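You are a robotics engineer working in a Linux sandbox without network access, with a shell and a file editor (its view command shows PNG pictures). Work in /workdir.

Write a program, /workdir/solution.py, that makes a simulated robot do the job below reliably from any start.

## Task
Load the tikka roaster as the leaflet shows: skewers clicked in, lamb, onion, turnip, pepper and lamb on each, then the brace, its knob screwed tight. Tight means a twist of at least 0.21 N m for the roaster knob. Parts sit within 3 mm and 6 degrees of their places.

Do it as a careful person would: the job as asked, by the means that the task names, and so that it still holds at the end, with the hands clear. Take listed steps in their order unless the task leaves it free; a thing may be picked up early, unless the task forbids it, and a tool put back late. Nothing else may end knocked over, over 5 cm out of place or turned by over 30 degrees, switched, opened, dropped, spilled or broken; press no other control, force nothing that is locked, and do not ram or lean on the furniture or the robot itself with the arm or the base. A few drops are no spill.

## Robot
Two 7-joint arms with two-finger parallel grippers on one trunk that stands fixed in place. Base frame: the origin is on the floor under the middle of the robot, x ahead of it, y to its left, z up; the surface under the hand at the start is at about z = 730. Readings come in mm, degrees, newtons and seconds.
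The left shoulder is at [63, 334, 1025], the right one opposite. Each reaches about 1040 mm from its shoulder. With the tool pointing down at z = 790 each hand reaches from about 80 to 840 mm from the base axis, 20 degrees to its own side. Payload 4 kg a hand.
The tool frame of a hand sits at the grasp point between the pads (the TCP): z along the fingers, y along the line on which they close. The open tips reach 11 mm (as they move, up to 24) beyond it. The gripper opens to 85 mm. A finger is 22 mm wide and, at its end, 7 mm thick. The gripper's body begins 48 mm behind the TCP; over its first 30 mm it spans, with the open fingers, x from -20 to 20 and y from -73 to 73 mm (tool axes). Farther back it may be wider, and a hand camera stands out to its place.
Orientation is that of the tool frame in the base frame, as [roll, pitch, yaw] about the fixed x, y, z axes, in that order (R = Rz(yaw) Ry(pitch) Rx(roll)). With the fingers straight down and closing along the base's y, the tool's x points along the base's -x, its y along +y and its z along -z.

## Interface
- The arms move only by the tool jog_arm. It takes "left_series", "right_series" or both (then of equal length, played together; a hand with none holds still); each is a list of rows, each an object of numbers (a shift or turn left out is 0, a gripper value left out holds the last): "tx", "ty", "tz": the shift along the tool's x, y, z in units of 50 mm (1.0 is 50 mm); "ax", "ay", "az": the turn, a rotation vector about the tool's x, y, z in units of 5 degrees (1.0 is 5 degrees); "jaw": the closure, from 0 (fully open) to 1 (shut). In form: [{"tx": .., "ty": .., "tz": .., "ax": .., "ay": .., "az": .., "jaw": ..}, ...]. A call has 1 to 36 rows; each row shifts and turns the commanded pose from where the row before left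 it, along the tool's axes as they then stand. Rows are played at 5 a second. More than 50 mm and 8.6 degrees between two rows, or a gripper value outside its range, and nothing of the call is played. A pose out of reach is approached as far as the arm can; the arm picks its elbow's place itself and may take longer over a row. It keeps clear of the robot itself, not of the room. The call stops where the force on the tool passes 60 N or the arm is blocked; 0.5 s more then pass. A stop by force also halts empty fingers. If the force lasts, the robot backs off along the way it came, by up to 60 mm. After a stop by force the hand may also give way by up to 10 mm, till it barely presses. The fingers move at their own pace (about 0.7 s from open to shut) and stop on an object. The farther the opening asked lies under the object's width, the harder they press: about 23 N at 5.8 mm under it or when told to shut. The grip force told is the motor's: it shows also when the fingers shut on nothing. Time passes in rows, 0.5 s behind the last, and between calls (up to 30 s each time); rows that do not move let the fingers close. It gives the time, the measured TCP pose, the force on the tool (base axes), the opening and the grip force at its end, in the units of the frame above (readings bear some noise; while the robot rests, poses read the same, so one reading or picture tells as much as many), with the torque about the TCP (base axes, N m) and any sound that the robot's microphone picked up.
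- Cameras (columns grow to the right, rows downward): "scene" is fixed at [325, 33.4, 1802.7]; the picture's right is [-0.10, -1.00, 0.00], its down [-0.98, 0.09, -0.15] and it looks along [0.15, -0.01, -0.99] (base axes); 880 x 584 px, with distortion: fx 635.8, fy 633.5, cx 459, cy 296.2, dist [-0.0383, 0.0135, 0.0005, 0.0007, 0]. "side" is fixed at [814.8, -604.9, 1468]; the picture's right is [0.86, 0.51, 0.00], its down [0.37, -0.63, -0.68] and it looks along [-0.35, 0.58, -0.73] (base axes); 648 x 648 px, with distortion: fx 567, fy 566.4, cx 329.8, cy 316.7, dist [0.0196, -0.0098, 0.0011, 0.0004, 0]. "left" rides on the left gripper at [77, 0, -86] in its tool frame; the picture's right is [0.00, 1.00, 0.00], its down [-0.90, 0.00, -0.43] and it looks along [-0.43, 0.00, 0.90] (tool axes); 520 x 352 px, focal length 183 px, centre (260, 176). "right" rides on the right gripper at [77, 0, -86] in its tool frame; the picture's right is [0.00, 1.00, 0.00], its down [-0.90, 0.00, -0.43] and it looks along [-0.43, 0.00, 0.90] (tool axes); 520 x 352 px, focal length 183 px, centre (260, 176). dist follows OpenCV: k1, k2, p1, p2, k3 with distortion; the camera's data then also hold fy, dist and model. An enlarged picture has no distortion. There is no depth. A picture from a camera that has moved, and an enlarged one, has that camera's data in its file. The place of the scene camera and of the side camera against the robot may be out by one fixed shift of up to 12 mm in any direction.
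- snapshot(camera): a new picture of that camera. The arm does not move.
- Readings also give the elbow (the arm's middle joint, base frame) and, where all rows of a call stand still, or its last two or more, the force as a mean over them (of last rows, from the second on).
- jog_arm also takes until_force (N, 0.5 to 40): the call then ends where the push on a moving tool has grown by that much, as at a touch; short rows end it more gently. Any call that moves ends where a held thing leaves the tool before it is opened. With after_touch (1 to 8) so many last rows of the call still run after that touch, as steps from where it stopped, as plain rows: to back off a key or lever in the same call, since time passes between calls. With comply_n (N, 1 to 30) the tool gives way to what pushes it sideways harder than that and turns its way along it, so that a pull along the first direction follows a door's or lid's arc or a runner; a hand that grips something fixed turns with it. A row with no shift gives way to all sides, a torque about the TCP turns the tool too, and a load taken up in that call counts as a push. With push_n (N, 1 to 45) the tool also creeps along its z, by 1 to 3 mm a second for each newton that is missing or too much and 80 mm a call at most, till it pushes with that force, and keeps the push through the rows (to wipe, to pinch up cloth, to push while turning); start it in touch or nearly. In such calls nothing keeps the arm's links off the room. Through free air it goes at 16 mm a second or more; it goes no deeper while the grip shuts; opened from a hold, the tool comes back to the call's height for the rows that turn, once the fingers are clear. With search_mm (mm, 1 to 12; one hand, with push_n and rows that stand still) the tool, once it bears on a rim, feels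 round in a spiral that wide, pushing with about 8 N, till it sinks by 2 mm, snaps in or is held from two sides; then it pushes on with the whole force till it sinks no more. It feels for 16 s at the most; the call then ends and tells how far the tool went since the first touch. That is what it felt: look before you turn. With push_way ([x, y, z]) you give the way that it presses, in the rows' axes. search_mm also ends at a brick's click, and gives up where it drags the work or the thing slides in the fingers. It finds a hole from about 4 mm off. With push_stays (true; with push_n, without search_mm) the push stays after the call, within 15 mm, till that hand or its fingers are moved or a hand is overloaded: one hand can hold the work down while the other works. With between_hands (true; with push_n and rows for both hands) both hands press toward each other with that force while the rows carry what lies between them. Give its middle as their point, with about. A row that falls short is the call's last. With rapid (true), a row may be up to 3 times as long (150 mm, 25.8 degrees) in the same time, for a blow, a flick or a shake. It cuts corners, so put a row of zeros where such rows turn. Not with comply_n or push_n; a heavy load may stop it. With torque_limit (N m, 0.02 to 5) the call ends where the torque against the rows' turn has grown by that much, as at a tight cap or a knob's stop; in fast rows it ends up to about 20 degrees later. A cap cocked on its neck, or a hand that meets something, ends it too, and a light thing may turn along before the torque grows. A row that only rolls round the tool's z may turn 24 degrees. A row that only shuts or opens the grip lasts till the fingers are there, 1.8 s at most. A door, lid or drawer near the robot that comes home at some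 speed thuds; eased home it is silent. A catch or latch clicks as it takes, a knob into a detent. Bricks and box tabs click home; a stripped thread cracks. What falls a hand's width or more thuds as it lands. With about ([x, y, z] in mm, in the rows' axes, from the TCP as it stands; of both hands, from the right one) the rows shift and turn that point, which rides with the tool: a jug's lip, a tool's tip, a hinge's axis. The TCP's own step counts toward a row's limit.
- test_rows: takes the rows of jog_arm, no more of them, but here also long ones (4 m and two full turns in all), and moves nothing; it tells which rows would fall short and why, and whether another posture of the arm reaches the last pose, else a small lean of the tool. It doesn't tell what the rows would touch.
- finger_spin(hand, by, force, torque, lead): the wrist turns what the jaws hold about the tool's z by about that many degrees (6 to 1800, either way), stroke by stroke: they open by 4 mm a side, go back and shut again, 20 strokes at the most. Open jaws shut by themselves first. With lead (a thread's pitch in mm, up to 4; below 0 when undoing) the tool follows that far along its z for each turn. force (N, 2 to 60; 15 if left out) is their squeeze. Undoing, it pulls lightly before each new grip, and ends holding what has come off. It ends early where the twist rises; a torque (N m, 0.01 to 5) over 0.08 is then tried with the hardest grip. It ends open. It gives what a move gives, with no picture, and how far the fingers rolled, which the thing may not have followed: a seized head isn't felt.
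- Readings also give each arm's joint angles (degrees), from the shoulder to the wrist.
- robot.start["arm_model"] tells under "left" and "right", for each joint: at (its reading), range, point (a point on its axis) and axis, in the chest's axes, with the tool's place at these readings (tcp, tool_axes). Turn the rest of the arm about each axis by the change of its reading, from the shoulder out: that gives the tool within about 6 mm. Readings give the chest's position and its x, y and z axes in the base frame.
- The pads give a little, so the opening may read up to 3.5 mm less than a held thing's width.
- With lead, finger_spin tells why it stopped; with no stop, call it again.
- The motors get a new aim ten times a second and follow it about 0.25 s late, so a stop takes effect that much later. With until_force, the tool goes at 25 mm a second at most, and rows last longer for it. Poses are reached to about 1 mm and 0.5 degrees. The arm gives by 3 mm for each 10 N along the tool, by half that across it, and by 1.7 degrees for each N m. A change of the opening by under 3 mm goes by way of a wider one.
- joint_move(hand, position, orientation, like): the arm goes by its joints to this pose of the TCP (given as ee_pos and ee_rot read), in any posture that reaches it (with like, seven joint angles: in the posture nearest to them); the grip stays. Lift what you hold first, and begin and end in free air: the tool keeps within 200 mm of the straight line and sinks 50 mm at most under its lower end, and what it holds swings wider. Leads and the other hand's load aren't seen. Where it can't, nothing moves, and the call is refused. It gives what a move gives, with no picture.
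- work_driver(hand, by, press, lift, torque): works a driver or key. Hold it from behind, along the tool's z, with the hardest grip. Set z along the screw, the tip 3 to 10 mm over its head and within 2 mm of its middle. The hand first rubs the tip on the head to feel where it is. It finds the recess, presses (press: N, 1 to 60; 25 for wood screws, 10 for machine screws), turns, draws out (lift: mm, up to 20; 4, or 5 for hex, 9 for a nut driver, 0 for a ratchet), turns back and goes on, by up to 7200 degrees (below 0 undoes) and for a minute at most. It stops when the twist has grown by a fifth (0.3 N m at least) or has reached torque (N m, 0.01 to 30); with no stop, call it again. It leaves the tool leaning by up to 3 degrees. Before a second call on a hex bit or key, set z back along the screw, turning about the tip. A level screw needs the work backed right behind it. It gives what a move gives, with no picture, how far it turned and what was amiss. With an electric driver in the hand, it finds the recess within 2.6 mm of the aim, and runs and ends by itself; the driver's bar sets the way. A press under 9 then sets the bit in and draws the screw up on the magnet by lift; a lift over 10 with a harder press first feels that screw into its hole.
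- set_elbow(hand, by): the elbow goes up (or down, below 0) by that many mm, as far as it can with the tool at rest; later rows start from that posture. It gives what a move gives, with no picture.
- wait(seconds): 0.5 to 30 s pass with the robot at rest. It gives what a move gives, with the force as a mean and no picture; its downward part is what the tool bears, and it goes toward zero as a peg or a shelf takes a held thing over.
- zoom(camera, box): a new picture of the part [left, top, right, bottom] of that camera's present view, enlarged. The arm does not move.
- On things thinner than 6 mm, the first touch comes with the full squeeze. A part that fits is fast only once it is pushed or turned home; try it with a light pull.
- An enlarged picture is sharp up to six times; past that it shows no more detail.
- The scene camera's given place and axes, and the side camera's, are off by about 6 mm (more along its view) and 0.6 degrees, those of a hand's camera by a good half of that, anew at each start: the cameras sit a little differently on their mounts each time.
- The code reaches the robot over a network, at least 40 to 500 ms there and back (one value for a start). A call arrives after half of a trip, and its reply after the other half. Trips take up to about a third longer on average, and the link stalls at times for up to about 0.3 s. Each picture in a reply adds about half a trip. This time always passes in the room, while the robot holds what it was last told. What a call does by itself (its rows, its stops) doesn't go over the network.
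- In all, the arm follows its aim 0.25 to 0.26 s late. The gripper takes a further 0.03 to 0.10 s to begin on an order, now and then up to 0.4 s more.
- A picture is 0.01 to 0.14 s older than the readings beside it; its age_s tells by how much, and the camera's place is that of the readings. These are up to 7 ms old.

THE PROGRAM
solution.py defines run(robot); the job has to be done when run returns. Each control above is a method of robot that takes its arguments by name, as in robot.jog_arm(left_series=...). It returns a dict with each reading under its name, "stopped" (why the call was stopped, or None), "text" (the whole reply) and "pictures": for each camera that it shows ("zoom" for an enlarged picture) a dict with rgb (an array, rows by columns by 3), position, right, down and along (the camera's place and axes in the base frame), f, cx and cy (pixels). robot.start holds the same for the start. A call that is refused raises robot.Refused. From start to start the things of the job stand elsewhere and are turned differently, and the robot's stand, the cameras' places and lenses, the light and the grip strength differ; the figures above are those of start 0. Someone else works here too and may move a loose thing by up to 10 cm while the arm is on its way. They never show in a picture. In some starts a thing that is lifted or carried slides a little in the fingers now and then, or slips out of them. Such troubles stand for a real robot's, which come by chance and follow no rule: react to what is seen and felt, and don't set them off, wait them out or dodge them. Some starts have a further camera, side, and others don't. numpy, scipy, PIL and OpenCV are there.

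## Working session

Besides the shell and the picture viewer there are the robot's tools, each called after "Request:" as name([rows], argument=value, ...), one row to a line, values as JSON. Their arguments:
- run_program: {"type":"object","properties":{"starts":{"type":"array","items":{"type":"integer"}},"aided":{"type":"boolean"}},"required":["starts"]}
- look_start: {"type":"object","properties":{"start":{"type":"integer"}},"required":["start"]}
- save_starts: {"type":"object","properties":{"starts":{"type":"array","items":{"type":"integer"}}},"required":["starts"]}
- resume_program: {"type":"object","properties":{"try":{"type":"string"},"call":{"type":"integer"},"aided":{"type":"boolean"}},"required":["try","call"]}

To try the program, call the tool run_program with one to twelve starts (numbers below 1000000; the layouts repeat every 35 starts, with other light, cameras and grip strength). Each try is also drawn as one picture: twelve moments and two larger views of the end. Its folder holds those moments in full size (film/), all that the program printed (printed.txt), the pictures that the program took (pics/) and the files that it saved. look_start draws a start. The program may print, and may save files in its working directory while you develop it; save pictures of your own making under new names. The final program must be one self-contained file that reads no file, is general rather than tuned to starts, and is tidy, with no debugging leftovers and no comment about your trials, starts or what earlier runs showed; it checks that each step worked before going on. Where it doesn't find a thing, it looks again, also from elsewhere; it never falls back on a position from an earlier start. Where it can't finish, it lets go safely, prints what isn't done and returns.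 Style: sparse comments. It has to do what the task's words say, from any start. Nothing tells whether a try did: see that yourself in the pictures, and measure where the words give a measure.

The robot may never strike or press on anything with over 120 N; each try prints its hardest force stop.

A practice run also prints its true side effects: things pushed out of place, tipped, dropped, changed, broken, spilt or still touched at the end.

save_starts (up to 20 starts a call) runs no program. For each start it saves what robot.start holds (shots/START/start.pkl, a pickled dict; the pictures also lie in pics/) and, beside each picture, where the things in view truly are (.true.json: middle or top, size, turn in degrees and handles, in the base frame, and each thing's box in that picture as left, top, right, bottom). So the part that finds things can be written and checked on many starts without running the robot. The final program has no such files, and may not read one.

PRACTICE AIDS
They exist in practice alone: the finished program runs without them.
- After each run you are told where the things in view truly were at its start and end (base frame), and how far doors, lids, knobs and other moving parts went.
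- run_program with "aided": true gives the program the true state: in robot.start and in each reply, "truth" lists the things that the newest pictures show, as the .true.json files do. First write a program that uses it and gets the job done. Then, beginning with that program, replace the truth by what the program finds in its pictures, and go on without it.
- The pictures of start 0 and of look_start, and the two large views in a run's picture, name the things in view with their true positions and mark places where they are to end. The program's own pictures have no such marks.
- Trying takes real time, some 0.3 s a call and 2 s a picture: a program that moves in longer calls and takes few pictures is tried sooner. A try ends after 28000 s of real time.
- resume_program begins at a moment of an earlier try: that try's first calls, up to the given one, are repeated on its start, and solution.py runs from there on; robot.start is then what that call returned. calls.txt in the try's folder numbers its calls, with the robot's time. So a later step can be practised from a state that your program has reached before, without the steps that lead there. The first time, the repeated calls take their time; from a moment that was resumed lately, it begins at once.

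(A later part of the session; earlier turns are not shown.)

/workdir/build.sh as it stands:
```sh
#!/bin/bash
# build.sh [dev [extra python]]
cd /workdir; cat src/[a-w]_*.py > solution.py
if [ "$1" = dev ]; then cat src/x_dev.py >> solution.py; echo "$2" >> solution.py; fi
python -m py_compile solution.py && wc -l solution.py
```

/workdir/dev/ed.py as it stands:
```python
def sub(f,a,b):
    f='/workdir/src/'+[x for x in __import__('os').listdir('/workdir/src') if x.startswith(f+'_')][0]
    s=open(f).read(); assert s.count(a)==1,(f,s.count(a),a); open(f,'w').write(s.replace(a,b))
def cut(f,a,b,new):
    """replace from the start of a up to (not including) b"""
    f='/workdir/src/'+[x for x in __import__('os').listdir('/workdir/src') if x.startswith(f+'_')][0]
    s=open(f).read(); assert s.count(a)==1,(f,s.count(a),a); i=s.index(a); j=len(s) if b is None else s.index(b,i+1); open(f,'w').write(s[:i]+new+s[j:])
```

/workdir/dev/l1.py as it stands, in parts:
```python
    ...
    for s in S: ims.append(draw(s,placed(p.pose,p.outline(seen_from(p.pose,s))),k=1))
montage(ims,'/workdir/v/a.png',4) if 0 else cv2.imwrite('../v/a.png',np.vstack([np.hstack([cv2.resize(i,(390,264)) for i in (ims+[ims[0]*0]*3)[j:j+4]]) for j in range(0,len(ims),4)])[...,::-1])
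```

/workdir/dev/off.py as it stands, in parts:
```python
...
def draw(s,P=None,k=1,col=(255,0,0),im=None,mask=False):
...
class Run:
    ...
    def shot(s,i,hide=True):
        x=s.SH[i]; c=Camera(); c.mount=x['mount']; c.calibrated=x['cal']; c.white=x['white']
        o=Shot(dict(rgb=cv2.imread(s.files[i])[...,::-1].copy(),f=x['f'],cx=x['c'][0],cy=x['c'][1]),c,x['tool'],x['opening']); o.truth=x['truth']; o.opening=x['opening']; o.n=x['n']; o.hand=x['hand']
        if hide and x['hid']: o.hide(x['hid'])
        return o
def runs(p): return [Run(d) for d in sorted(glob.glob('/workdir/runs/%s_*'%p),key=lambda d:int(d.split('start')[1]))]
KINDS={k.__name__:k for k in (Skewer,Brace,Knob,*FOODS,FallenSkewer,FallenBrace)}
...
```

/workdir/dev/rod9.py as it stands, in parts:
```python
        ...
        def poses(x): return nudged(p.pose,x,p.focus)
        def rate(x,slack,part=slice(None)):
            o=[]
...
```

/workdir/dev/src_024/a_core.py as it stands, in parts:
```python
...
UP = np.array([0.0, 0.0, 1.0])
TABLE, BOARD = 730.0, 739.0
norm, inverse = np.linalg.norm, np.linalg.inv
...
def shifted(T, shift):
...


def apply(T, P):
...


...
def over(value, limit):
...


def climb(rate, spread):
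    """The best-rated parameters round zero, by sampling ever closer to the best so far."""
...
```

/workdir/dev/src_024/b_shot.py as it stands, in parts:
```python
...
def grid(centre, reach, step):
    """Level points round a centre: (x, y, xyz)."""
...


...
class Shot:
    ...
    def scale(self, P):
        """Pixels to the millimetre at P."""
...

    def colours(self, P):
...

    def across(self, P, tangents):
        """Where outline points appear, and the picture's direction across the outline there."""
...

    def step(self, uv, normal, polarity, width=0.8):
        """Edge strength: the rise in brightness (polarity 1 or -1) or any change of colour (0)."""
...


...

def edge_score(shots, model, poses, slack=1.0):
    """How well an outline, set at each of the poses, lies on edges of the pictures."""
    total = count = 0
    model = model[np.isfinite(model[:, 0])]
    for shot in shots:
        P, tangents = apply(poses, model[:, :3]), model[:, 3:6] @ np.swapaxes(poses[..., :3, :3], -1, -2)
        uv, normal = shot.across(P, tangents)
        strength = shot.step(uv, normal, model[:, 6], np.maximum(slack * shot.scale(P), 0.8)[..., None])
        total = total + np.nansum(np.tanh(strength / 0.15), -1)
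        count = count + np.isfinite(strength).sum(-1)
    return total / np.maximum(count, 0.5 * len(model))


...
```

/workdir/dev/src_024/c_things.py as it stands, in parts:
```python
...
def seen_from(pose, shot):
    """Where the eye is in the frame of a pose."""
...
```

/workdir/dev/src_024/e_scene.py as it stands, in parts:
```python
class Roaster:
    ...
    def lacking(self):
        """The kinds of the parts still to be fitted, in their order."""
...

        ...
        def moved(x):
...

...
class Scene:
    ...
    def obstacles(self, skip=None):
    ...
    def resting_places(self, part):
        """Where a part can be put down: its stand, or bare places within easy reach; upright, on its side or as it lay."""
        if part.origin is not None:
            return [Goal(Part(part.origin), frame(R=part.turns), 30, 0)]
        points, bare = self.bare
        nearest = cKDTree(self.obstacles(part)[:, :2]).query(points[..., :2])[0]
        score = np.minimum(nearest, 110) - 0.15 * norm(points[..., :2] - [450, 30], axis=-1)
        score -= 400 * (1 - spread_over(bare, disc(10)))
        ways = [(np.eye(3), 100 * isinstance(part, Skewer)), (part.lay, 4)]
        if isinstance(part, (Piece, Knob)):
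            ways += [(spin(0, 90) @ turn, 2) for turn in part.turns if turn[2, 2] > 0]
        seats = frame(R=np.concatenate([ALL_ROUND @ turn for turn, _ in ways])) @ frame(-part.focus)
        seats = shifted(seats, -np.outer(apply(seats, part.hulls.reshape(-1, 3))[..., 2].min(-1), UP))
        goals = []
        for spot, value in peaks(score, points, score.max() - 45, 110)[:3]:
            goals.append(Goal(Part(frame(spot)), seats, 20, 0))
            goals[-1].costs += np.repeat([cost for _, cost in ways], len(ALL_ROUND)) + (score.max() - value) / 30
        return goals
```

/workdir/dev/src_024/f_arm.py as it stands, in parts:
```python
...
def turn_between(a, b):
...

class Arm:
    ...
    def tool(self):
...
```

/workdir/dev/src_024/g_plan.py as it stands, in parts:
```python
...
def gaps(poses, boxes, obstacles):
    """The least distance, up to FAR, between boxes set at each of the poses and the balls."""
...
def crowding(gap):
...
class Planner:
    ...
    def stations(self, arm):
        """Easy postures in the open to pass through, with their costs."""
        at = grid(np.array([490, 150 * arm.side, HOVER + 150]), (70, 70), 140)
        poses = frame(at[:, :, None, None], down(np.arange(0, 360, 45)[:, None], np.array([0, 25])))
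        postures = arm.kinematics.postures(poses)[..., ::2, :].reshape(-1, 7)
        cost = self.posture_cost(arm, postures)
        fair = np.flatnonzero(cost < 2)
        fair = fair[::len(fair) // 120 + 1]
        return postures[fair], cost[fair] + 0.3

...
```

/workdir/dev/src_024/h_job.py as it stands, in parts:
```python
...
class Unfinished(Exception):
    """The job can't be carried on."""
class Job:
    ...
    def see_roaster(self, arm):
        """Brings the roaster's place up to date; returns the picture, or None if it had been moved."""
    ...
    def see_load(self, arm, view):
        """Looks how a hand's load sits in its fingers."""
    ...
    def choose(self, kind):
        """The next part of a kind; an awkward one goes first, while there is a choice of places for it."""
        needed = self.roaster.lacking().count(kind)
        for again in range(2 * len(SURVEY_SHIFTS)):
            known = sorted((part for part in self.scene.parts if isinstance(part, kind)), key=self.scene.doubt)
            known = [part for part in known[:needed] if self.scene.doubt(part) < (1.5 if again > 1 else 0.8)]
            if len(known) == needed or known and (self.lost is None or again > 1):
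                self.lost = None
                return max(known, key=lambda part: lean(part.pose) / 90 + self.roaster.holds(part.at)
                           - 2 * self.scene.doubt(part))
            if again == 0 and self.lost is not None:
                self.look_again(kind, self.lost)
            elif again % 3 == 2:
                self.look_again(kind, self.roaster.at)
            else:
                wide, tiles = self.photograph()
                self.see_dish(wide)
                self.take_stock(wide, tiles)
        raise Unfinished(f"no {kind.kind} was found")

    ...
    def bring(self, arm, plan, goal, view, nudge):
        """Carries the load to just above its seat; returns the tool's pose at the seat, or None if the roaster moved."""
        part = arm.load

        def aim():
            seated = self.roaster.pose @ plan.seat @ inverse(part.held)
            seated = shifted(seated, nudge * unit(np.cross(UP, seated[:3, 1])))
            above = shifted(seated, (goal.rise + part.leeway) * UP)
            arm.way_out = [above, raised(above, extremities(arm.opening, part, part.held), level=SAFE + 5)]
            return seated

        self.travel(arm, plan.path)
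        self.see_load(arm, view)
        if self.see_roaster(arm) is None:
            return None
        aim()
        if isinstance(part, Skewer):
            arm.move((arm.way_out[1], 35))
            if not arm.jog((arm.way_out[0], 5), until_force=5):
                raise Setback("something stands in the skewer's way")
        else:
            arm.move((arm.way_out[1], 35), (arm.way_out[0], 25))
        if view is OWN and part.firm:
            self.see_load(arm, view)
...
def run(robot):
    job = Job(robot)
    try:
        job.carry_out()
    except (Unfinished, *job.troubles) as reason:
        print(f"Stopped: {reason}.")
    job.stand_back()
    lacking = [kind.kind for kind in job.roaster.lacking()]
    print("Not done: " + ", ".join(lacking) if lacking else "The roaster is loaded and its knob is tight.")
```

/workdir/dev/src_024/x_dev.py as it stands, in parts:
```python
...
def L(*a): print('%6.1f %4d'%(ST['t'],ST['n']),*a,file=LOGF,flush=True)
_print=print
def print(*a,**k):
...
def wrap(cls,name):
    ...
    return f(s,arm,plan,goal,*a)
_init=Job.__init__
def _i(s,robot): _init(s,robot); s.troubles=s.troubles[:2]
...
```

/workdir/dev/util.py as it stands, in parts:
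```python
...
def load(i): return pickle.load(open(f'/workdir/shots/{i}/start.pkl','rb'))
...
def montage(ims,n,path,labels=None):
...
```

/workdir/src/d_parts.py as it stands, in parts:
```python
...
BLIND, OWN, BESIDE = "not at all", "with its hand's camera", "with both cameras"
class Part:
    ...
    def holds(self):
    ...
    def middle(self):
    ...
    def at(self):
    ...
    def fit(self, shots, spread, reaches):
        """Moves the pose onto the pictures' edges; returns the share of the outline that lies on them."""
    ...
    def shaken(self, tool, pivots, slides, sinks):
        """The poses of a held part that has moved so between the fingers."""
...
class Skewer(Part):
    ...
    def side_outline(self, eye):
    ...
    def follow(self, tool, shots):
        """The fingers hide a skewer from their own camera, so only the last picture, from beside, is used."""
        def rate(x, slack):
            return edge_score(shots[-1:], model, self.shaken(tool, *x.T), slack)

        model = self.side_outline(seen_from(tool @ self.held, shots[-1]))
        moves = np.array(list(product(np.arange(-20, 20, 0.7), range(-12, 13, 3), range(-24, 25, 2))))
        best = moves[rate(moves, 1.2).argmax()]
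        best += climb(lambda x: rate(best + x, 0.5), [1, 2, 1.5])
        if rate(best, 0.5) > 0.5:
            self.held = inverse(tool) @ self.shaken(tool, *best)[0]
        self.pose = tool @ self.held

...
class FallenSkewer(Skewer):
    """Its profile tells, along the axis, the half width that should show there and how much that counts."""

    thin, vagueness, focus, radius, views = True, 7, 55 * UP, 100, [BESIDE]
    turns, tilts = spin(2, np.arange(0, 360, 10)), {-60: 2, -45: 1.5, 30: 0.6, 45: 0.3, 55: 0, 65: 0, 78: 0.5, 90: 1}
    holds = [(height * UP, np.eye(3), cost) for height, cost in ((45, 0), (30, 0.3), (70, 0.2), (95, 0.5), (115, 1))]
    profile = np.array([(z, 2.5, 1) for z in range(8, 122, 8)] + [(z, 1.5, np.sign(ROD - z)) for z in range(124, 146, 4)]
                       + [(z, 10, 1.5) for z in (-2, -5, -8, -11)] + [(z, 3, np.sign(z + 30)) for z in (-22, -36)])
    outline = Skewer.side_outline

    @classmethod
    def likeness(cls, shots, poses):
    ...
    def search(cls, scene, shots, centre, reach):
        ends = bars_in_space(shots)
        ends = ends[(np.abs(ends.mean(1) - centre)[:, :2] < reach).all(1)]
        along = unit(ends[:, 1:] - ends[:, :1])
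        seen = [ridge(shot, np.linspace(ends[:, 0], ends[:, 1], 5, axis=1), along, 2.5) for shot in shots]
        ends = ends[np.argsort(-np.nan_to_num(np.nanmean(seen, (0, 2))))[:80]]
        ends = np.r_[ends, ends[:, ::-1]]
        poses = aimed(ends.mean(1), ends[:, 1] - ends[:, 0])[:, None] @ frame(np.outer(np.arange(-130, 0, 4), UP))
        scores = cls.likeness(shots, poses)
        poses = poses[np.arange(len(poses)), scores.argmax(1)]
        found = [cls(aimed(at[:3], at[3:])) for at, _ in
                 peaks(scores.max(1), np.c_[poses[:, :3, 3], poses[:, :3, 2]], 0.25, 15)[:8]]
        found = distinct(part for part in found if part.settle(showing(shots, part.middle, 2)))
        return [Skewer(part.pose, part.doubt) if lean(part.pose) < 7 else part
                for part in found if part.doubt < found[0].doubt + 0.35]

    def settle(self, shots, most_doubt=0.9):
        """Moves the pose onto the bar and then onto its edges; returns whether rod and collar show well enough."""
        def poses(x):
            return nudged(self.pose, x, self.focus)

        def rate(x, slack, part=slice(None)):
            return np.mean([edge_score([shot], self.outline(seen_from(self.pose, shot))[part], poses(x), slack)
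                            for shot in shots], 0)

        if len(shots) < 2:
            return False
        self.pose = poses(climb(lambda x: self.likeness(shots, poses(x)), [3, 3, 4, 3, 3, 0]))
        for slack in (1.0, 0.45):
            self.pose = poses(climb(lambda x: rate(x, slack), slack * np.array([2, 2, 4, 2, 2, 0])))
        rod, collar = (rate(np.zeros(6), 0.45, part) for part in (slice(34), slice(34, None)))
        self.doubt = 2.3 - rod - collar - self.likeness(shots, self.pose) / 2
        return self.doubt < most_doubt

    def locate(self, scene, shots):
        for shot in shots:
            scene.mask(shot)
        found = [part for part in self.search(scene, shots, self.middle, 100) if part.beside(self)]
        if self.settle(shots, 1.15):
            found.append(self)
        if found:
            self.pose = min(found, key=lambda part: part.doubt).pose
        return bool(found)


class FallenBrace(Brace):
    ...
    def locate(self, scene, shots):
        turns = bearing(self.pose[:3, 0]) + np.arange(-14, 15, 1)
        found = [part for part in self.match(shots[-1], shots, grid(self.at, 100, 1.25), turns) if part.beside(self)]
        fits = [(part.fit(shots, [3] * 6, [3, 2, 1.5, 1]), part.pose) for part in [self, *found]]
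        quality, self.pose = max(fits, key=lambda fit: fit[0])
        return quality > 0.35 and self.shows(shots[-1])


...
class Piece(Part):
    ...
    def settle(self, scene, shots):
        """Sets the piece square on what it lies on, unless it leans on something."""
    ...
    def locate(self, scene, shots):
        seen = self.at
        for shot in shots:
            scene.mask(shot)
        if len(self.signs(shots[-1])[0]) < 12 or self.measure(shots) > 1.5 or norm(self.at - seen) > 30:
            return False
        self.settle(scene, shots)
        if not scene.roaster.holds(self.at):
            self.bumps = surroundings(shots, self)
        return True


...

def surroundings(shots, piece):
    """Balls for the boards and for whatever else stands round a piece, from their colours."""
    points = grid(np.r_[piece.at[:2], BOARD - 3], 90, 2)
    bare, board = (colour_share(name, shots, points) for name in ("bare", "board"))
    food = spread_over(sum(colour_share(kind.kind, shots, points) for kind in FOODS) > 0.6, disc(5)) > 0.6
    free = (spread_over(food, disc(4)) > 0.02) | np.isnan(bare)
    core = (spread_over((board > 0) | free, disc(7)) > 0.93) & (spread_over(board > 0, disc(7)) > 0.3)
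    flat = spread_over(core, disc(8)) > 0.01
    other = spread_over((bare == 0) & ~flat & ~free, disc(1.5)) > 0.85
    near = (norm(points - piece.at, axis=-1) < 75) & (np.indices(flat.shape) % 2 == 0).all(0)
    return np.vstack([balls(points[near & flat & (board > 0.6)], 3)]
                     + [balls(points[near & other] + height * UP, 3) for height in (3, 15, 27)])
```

```bash
cd /workdir/dev; export OMP_NUM_THREADS=1 OPENBLAS_NUM_THREADS=1; cat off.py | head -60; grep -h "follow skewer 2" ../runs/02[34]_start*/log.txt | wc -l; sed -n 75,133p ../src/a_core.py
```

```text
import sys,os,glob,pickle,json,time,warnings
sys.path.insert(0,'/workdir/dev')
from util import montage,gam,data
import numpy as np
np.set_printoptions(suppress=True,precision=2,linewidth=170)
for f in sorted(glob.glob('/workdir/src/[a-w]_*.py')): exec(compile(open(f).read(),f,'exec'))
warnings.simplefilter('ignore')
RUNS=sorted(glob.glob('/workdir/runs/01[34]_*'))
def shots(d,cal=True):
    S,L=data(d); cams={h:Camera() for h in ('left','right')}; out=[]
    if cal and os.path.exists(d+'/mount.pkl'):
        for h,m in pickle.load(open(d+'/mount.pkl','rb')).items(): cams[h].mount=m; cams[h].calibrated=True
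    for h in cams:
        G=grid(np.array([380,100,730.]),(110,330),8); cams[h].white=np.nanmedian(np.vstack([Shot(c,cams[h],c['T'],c['w']).colours(G).reshape(-1,3) for c in S if c['hand']==h and c['tag']=='survey']),0).astype(np.float32)
    for c in S:
        if c['hand']=='scene': continue
        s=Shot(c,cams[c['hand']],c['T'],c['w']); s.tag=c['tag']; s.hand=c['hand']; s.thing=c.get('thing'); s.truth=c['truth']; out.append(s)
    return out,cams,[c['truth'] for c in S if c['hand']=='scene']
def draw(s,P=None,k=1,col=(255,0,0),im=None,mask=False):
    if im is None:
        im=gam(s.rgb).copy()
        if mask: im[np.isnan(s.log[...,0])]+=np.uint8([0,40,0])
        im=cv2.resize(im,None,fx=k,fy=k,interpolation=cv2.INTER_AREA if k<1 else cv2.INTER_CUBIC)
    if P is not None:
        for u in s.project(np.asarray(P)[...,:3].reshape(-1,3)):
            if np.isfinite(u).all() and abs(u).max()<5000: cv2.circle(im,tuple(np.int32((u*k-.5)*16)),12,col,-1,cv2.LINE_AA,4)
    return im
class Run:
    def __init__(s,d):
        s.d=d=d if '/' in d else '/workdir/runs/'+d.replace('_','_start'); s.SH,s.EV,s.CALLS=pickle.load(open(d+'/dev.pkl','rb'))
        s.files=sorted([f for f in glob.glob(d+'/pics/*.png') if '/000_' not in f],key=lambda f:int(os.path.basename(f).split('_')[0])); s.name=d.split('start')[1]
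    def shot(s,i,hide=True):
        x=s.SH[i]; c=Camera(); c.mount=x['mount']; c.calibrated=x['cal']; c.white=x['white']
        o=Shot(dict(rgb=cv2.imread(s.files[i])[...,::-1].copy(),f=x['f'],cx=x['c'][0],cy=x['c'][1]),c,x['tool'],x['opening']); o.truth=x['truth']; o.opening=x['opening']; o.n=x['n']; o.hand=x['hand']
        if hide and x['hid']: o.hide(x['hid'])
        return o
def runs(p): return [Run(d) for d in sorted(glob.glob('/workdir/runs/%s_*'%p),key=lambda d:int(d.split('start')[1]))]
KINDS={k.__name__:k for k in (Skewer,Brace,Knob,*FOODS,FallenSkewer,FallenBrace)}
def near(truth,kind,at): return min([t for t in truth if kind.lower() in t['name']],key=lambda t:norm(t['centre']-at))
def rebuild(e):
    d=e['scene']; sc=Scene(None); sc.__dict__.update(d); r=Roaster(); r.__dict__.update(d['roaster'])
    r.stacks=[None if x is None else [globals()[k.capitalize()](np.eye(4)) for k in x] for x in r.stacks]; sc.roaster=r; sc.parts=[]; sc.misses=[]
    for k,v in d['parts']:
        p=KINDS[k](v['pose']); p.__dict__.update({a:b for a,b in v.items() if a in('doubt','floors','bumps')}); sc.parts.append(p)
    rd=dict(e['readings']); arms=[Arm(None,rd,n) for n in('right','left')]
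    return sc,arms,Planner(sc,arms),sc.parts[e['part']]
def ptxt(T): return '%s h%.0f t%.0f'%(T[:3,3].round(),bearing(T[:3,0]),np.degrees(np.arctan2(T[2,0],-T[2,2])))

def scene_of(e):
    sc=Scene(e.get('wall',frame([0,490,730]))); sc.leaflet=e['leaflet']; sc.roaster.pose=e['roaster']
    sc.roaster.stacks=[None if x is None else [globals()[k.capitalize()](np.eye(4)) for k in x] for x in e['stacks']]; return sc
16
    return np.degrees(np.arccos(np.clip(T[..., 2, 2], -1, 1)))


def zyz(R):
    return bearing(R[..., 2]), lean(R), 180 - bearing(R[..., 2, :])


def over(value, limit):
    return np.maximum(value - limit, 0)


def climb(rate, spread):
    """The best-rated parameters round zero, by sampling ever closer to the best so far."""
    random, middle, spread = np.random.default_rng(0), np.zeros(len(spread)), np.diag(np.square(spread))
    for _ in range(8):
        tries = random.multivariate_normal(middle, spread, 200)
        best = tries[np.argsort(-rate(tries))[:20]]
        middle, spread = best.mean(0), (best - middle).T @ (best - middle) / len(best)
    return middle


class Kinematics:
    UPPER, FORE, HAND = 420.8, 314.4, 309.5
    SWIVELS = np.arange(-60, 61, 10.0)

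    def __init__(self, side, chest):
        self.side = side
        self.shoulder = np.array(chest) + [60, 330 * side, 0]
        self.signs = np.array([-side, 1, side, 1, side, 1, side])

    def forward(self, q):
        a = np.moveaxis(q * self.signs, -1, 0)
        upper = spin(2, a[0]) @ spin(1, a[1]) @ spin(2, a[2])
        fore = upper @ spin(1, a[3])
        R = fore @ spin(2, a[4]) @ spin(1, a[5]) @ spin(2, a[6] + 180)
        elbow = self.shoulder + self.UPPER * upper[..., 2]
        wrist = elbow + self.FORE * fore[..., 2]
        return elbow, wrist, frame(wrist + self.HAND * R[..., 2], R)

    def postures(self, T):
        """Joint angles for each elbow swivel and both wrist folds: (..., postures, 7)."""
        w = T[..., None, :3, 3] - self.HAND * T[..., None, :3, 2] - self.shoulder
        d, a, b = norm(w, axis=-1), self.UPPER, self.FORE
        bend = np.degrees(np.arccos(np.clip((d * d - a * a - b * b) / (2 * a * b), -1, 1)))
        lift = np.degrees(np.arccos(np.clip((d * d + a * a - b * b) / (2 * a * d), -1, 1)))
        aim = spin(2, bearing(w)) @ spin(1, np.degrees(np.arccos(w[..., 2] / d)))
        upper = aim @ spin(2, self.SWIVELS) @ spin(1, -lift)
        wrist = np.swapaxes(upper @ spin(1, bend), -1, -2) @ T[..., None, :3, :3] @ spin(2, 180)
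        q = np.stack(np.broadcast_arrays(*zyz(upper), bend, *zyz(wrist)), -1)
        folded = q * [1, 1, 1, 1, 1, -1, 1] + [0, 0, 0, 0, 180, 0, 180]
        return (np.concatenate([q, folded], -2) * self.signs + 180) % 360 - 180

    def strain(self, q):
        """About 0 for an easy posture, over 1 near a joint limit or a singularity."""
        a = np.abs(np.moveaxis(q, -1, 0))
        terms = [over(a[4], 135) / 28, over(a[6], 140) / 24, over(55, a[3]) / 30, over(a[3], 128) / 8,
                 over(20, a[3]) / 4, over(32, a[5]) / 18, over(a[5], 95) / 15 + over(a[5], 110) / 2,
                 over(22, a[1]) / 14, a[2] / 200]
        return sum(t * t for t in terms)
```

```bash
cd /workdir/dev; export OMP_NUM_THREADS=1 OPENBLAS_NUM_THREADS=1; cat > f1.py <<'E'
from off import *
def crisp(shot,model,poses,slack,scale,k,gap):
    model=model[np.isfinite(model[:,0])]
    P,tan=apply(poses,model[:,:3]),model[:,3:6]@np.swapaxes(poses[...,:3,:3],-1,-2)
    uv,n=shot.across(P,tan); sc=shot.scale(P)[...,None]; w=np.maximum(slack*sc,0.8)
    on=shot.step(uv,n,model[:,6],w)
    if k: on=over(on,k*np.fmin(shot.step(uv+gap*sc*n,n,model[:,6],w),shot.step(uv-gap*sc*n,n,model[:,6],w)))
    t=np.tanh(on/scale); return np.nansum(t,-1)/np.maximum(np.isfinite(t).sum(-1),.5*len(model))
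ims=[]
for r in runs('023')+runs('024'):
    for e in r.EV:
        if e['name']=='follow' and 'Skewer' in e['kind'] and len(e['shots'])==2:
            s=r.shot(e['shots'][-1]); p=KINDS[e['kind']](e['before']); p.handle=e['handle']; p.gripped=p.held=e['gripped']; tool=e['tool']
            model=p.side_outline(seen_from(tool@p.held,s)); moves=np.array(list(product(np.arange(-20,20,.7),range(-12,13,3),range(-24,25,2))))
            P=p.shaken(tool,*moves.T); row=[]; im=None
            for v,col in (((.15,0,0),(255,0,0)),((.06,0,0),(0,0,255)),((.04,1.5,3),(0,200,0))):
                b=moves[crisp(s,model,P,1.2,*v).argmax()]
                b=b+climb(lambda x:crisp(s,model,p.shaken(tool,*(b+x).T),.5,*v),[1,2,1.5]); T=p.shaken(tool,*b)
                row.append('%s %.2f'%(b.round(1),crisp(s,model,T,.5,*v)[0]))
            im=draw(s,apply(T[0],model[:,:3]),k=.9,col=col); ims.append(im)
            print(r.d[-12:],e['shots'],e['kind'][:2],*row,flush=True)
montage(ims,4,'/workdir/v/a.png')
E
grep -n "def montage" -A8 util.py; python f1.py
```

```text
22:def montage(ims,n,path,labels=None):
23-    h=max(i.shape[0] for i in ims); w=max(i.shape[1] for i in ims)
24-    M=np.zeros((h*((len(ims)+n-1)//n),w*n,3),np.uint8)
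25-    for k,i in enumerate(ims):
26-        i=np.ascontiguousarray(i).copy()
27-        if i.ndim==2: i=np.dstack([i]*3)
28-        if labels is not None: cv2.putText(i,str(labels[k]),(3,14),0,0.5,(255,255,0),1)
29-        M[k//n*h:k//n*h+i.shape[0],k%n*w:k%n*w+i.shape[1]]=i
30-    Image.fromarray(M).save(path,quality=90)
s/024_start0 [85, 86] Fa [ 3.1  0.4 -1.6] 0.67 [ 3.4  0.4 -1.7] 0.89 [ 3.3  0.6 -1.5] 0.89
s/024_start2 [46, 47] Fa [-0.   0.1  0.3] 0.82 [ 0.1 -0.2 -0.8] 0.95 [-0.4  0.3  0.2] 0.90
s/024_start2 [126, 127] Fa [-0.2 -3.4 -7.5] 0.90 [-0.2 -3.2 -7.7] 0.99 [-0.2 -3.2 -7.8] 0.99
s/024_start6 [32, 33] Fa [ 0.2 -1.2  1.4] 0.88 [ 0.2 -1.2  1.3] 0.97 [ 0.2 -1.3 -0.5] 0.95
s/024_start6 [62, 63] Fa [-1.   0.5 -0.3] 0.93 [-0.9  0.6 -0.7] 0.99 [-1.1  0.5 -0.6] 0.95
s/024_start6 [122, 123] Fa [-0.6 -1.9  2. ] 0.81 [-0.5 -2.   1.9] 0.96 [-0.7 -1.8  2.3] 0.94
s/024_start9 [32, 33] Fa [20.7 -4.8 -9.7] 0.43 [ 20.5  -5.  -10. ] 0.63 [  9.9   2.  -25.2] 0.49
s/024_start9 [36, 37] Fa [  9.7   3.8 -25.7] 0.42 [22.4 -4.7 -9.8] 0.63 [  9.8   3.5 -25.4] 0.49
s/024_start9 [40, 41] Fa [ 21.6  -5.5 -10.1] 0.42 [ 21.5  -5.9 -10.1] 0.66 [  3.4  15.3 -21.2] 0.54
s/024_start9 [44, 45] Fa [20.5 -3.4 -9.9] 0.42 [ 19.1  -4.  -17.8] 0.62 [19.3 -6.7 -9.8] 0.49
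s/024_start9 [48, 49] Fa [ 19.9  -3.  -10.4] 0.45 [21.1 -3.8 -9.9] 0.68 [25.6 -4.6  1.4] 0.89
s/024_start9 [52, 53] Fa [21.5 -5.  -9.6] 0.42 [21.  -3.9 -9.8] 0.67 [25.5 -4.9  1.6] 0.91
s/024_start9 [56, 57] Fa [19.7 -2.6 -9.8] 0.42 [ 21.7  -5.  -10.1] 0.65 [25.  -4.5  1.3] 0.89
s/024_start9 [60, 61] Fa [24.8 -4.6  1.9] 0.71 [24.8 -4.6  1.8] 0.90 [25.3 -4.5  1.5] 0.85
/024_start14 [32, 33] Fa [-0.9 -0.8 -4.6] 0.83 [-1.  -0.8 -4.7] 0.96 [-0.9 -1.  -4.5] 0.93
/024_start15 [32, 33] Fa [-0.3 -1.2 -1.3] 0.62 [-0.4 -1.2 -1.3] 0.86 [-0.2 -1.2 -1.3] 0.77
```

View /workdir/v/a.png

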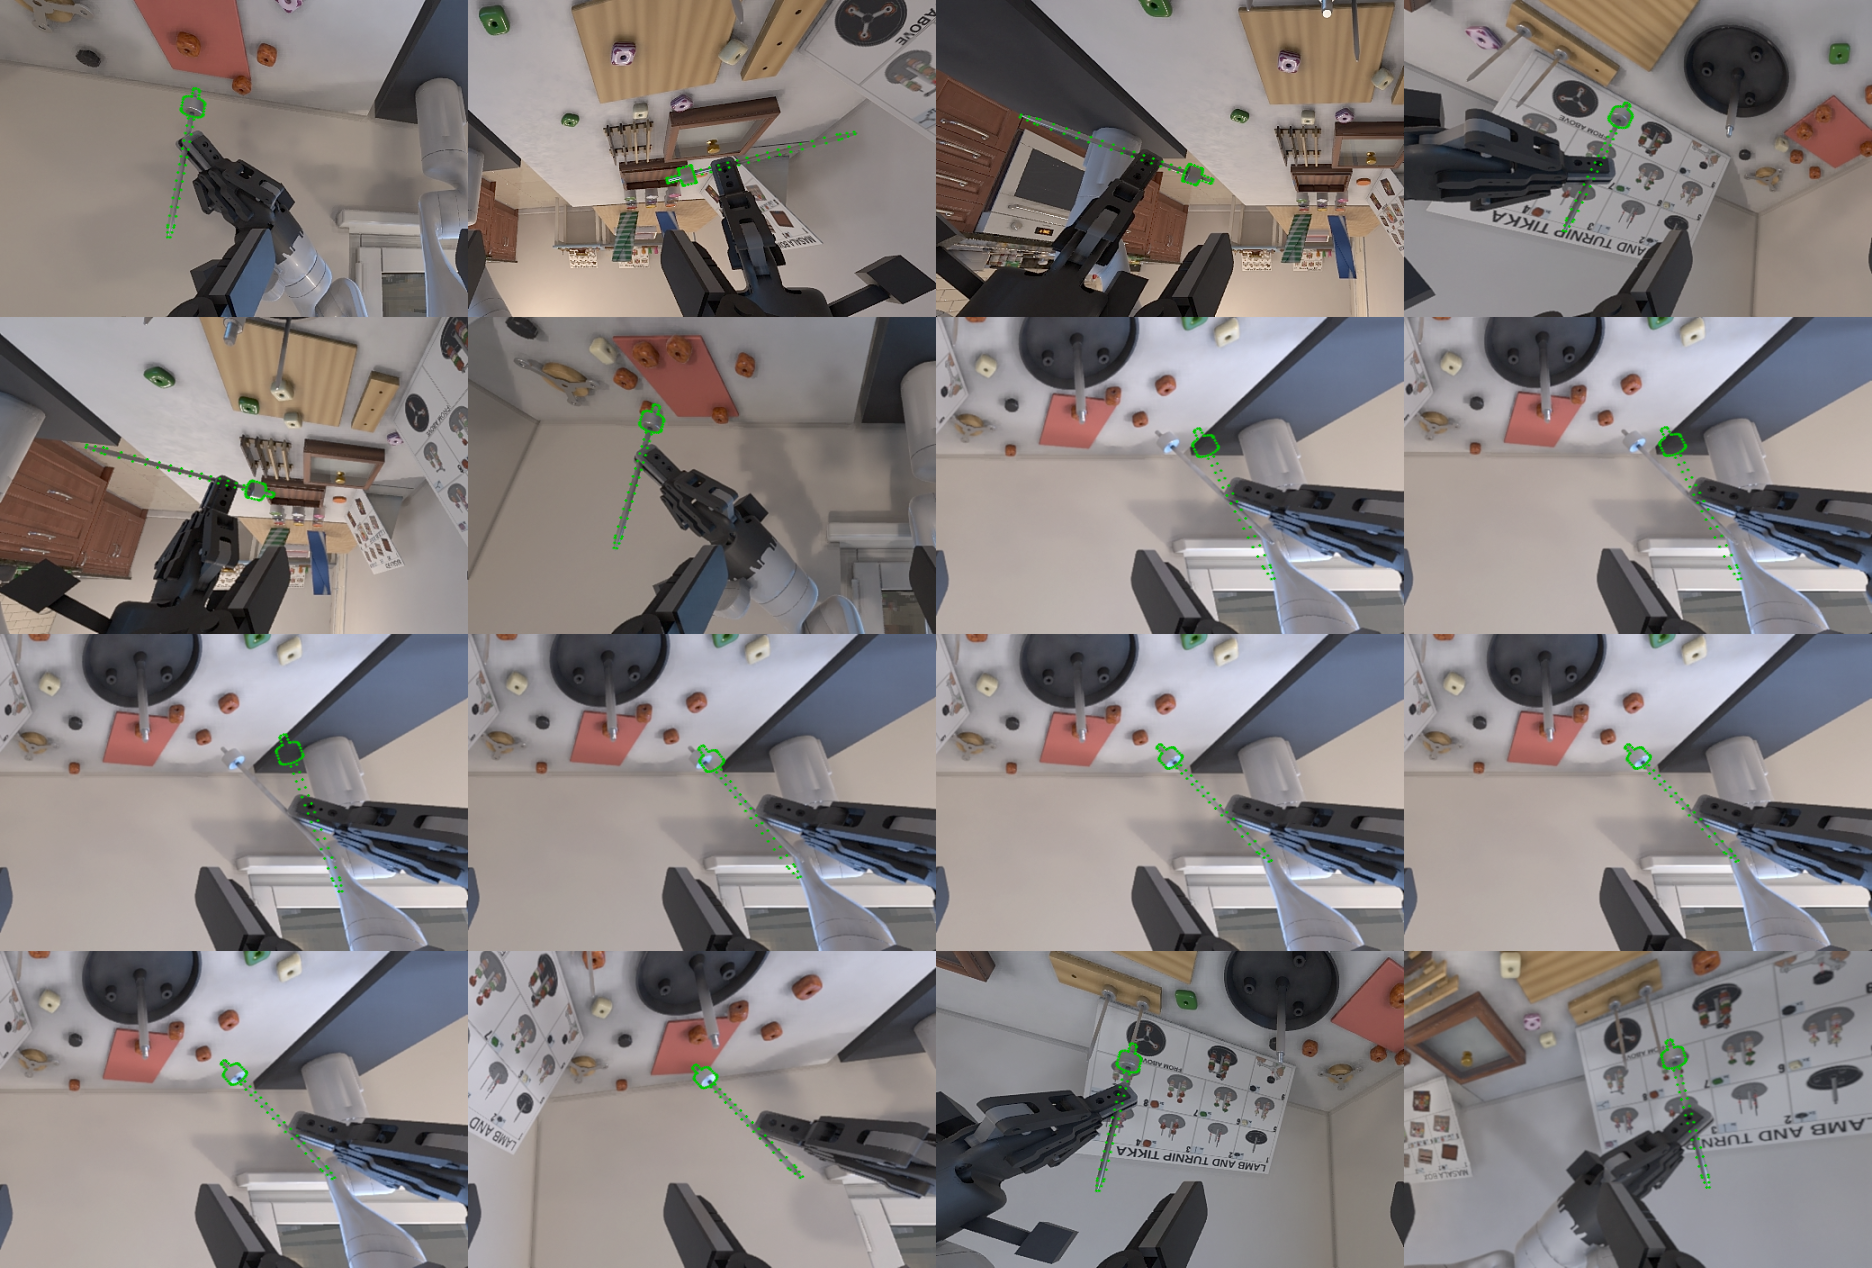

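```bash
cd /workdir/dev; export OMP_NUM_THREADS=1 OPENBLAS_NUM_THREADS=1; cat > rod10.py <<'E'
import pickle,numpy as np
D=sum([pickle.load(open('/tmp/r9_%d.pkl'%i,'rb')) for i in (0,1)],[])
labs=sorted(set(d[0] for d in D),key=str)
for l in labs:
    X=[d for d in D if d[0]==l]; print('==',l,len(X))
    for v in range(4):
        s=np.sort([r[v][0]+r[v][1]+r[v][2]/2 for _,_,r in X]); print(v,np.percentile(s,[0,5,10,25,50,75,90,95,100]).round(2))
E
python rod10.py; cat rod8.py
```

```text
== ? 22
0 [0.73 0.96 1.02 1.07 1.23 1.45 1.67 1.69 1.89]
1 [0.99 1.3  1.4  1.48 1.7  1.87 2.08 2.14 2.24]
2 [0.78 1.01 1.1  1.25 1.43 1.59 1.84 1.86 2.09]
3 [0.77 1.   1.11 1.26 1.42 1.6  1.86 1.88 2.08]
== F 15
0 [1.2  1.27 1.31 1.33 1.37 1.46 1.56 1.64 1.77]
1 [1.48 1.48 1.49 1.58 1.74 1.86 1.89 1.94 2.02]
2 [1.21 1.27 1.31 1.39 1.43 1.45 1.55 1.64 1.76]
3 [1.13 1.16 1.2  1.28 1.33 1.44 1.52 1.58 1.73]
== T 32
0 [1.33 1.43 1.44 1.68 2.01 2.18 2.31 2.39 2.42]
1 [1.47 1.77 1.91 2.07 2.27 2.33 2.38 2.46 2.48]
2 [1.43 1.56 1.61 1.86 2.14 2.25 2.33 2.41 2.44]
3 [1.35 1.5  1.53 1.87 2.12 2.24 2.32 2.41 2.45]
from off import *
D=pickle.load(open('/tmp/r5a.pkl','rb'))+pickle.load(open('/tmp/r5b.pkl','rb'))
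TRUE=[0,1,2,5,6,7,9,10,13,15,16,18,22,23,25,26,28,31,32,34,36,39,40,41,42,43,45,48,50,54,56,59]; DUP=[11,19,35,37,49,52,53,55,27,38,51,12,60,17]
k=0; ims=[]; R={}; data_=[]
for nm,sh,C in D:
    kept=[]
    for pose,d,f in sorted(C,key=lambda c:c[1]-c[2]['lik']):
        m=apply(pose,55*UP[None])[0]
        if any(norm(m-o)<24 for o in kept): continue
        kept.append(m)
        if d-f['lik']<0.45:
            if any(norm(m-o[1])<5 and o[0]==nm for o in ims): continue
            ims.append((nm,m))
            if k not in DUP: data_.append(('T' if k in TRUE else 'F',str(k),nm,sh,pose))
            k+=1
for nm,picks in (('024_0',None),('024_6',None),('024_3',None),('024_2',None),('024_5',None),('023_5',None)):
    r=Run(nm)
    for e in r.EV:
        if e['name']=='locate' and e['kind']=='FallenSkewer' and len(e['shots'])==2: data_.append(('?','%s:%d%s'%(nm,e['shots'][-1],'+' if e['res'] else '-'),nm,e['shots'],e['after']))
pickle.dump(data_,open('/tmp/rodset.pkl','wb')); print(len(data_))
```

```bash
cd /workdir/dev; export OMP_NUM_THREADS=1 OPENBLAS_NUM_THREADS=1; cat > e25.py <<'E'
from ed import *
sub('g',"fair = np.flatnonzero(cost < 2)\n        fair = fair[::","fair = np.flatnonzero(cost <= max(2, np.percentile(cost, 3)))\n        fair = fair[::")
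sub('b','def edge_score(shots, model, poses, slack=1.0):','def edge_score(shots, model, poses, slack=1.0, contrast=0.15):')
sub('b','np.tanh(strength / 0.15), -1)','np.tanh(strength / contrast), -1)')
sub('d','self.shaken(tool, *x.T), slack)','self.shaken(tool, *x.T), slack, 0.08)')
sub('d','np.arange(-20, 20, 0.7), range(-12, 13, 3), range(-24, 25, 2)','np.arange(-45, 45, 0.8), range(-12, 13, 3), range(-24, 25, 2)')
sub('d','if rate(best, 0.5) > 0.5:','if rate(best, 0.5) > 0.66:')
sub('d',"[part], poses(x), slack)\n","[part], poses(x), slack, 0.06)\n")
sub('d',"self.doubt = 2.3 - rod","self.doubt = 2.75 - rod")
sub('d',"if self.settle(shots, 1.15):","if self.settle(shots, 1.4):")
sub('d',"found[0].doubt + 0.35]","found[0].doubt + 0.3]")
sub('d',"""            self.pose = min(found, key=lambda part: part.doubt).pose
        return bool(found)""","""            self.pose = min(found, key=lambda part: part.doubt).pose
            self.floors, self.bumps = [TABLE, BOARD], surroundings(scene, shots, self)
        return bool(found)""")
sub('d',"""        quality, self.pose = max(fits, key=lambda fit: fit[0])
""","""        quality, self.pose = max(fits, key=lambda fit: fit[0])
        self.floors, self.bumps = [TABLE, BOARD], surroundings(scene, shots, self)
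""")
sub('d',"""        if not scene.roaster.holds(self.at):
            self.bumps = surroundings(shots, self)
""","""        self.bumps = surroundings(scene, shots, self)
""")
sub('d','''def surroundings(shots, piece):
    """Balls for the boards and for whatever else stands round a piece, from their colours."""
    points = grid(np.r_[piece.at[:2], BOARD - 3], 90, 2)''','''def surroundings(scene, shots, part):
    """Balls for the boards and for whatever else stands round a part, from their colours."""
    points = grid(np.r_[part.middle[:2], BOARD - 3], part.radius + 45, 2)''')
sub('d',"""    near = (norm(points - piece.at, axis=-1) < 75) & (np.indices(flat.shape) % 2 == 0).all(0)
""","""    near = (norm(points - part.middle, axis=-1) < part.radius + 30) & (norm(points - scene.roaster.at, axis=-1) > 104)
    near &= (np.indices(flat.shape) % 2 == 0).all(0)
""")
sub('d',"thin, vagueness, focus, radius, views = True, 7, 55 * UP, 100, [BESIDE]","thin, vagueness, focus, radius, views, margins = True, 7, 55 * UP, 100, [BESIDE], {15: 0, 8: 0.7}")
sub('e',"""        points, bare = self.bare
        nearest = cKDTree(self.obstacles(part)[:, :2])""","""        (points, bare), obstacles = self.bare, self.obstacles(part)
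        nearest = cKDTree(obstacles[:, :2])""")
sub('e',"""(score.max() - value) / 30
""","""(score.max() - value) / 30
            goals[-1].costs += crowding(gaps(shifted(seats, spot), part.box[None], obstacles) - 10)
""")
sub('h',"""        self.see_load(arm, view)
        if self.see_roaster(arm) is None:
            return None
        aim()""","""        planned = part.held
        self.see_load(arm, view)
        if norm(turn_between(planned, part.held)) > 10 or self.see_roaster(arm) is None:
            return None
        aim()""")
sub('h','returns the tool\'s pose at the seat, or None if the roaster moved."""','returns the tool\'s pose at the seat, or None if the plan is stale."""')
sub('h',"""        needed = self.roaster.lacking().count(kind)
        for again""","""        needed = self.roaster.lacking().count(kind)
        self.scene.parts = [part for part in self.scene.parts if isinstance(part, tuple(self.roaster.lacking()))]
        for again""")
sub('h',"    except (Unfinished, *job.troubles) as reason:","    except Exception as reason:")
sub('x',"_init=Job.__init__","""@wrap(Job,'carry_out')
def _(f,s):
    try: f(s)
    except Unfinished: raise
    except Exception: L('CRASH',traceback.format_exc()); _print(traceback.format_exc()[-600:]); raise
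ONLY=[]
@wrap(Job,'advance')
def _(f,s):
    if ONLY and s.roaster.lacking()[0] not in ONLY: raise Unfinished('ONLY done')
    return f(s)
_init=Job.__init__""")
E
python e25.py; grep -n "^def gaps\|^def crowding" ../src/*.py; cd ..; ./build.sh dev "LIMIT=700; DROPS.update(skewer=1); ONLY.append(Skewer)"; python -c "import solution"; awk 'length>125' src/[a-h]_*.py
```

```text
../src/g_plan.py:7:def gaps(poses, boxes, obstacles):
../src/g_plan.py:22:def crowding(gap):
2437 solution.py
```

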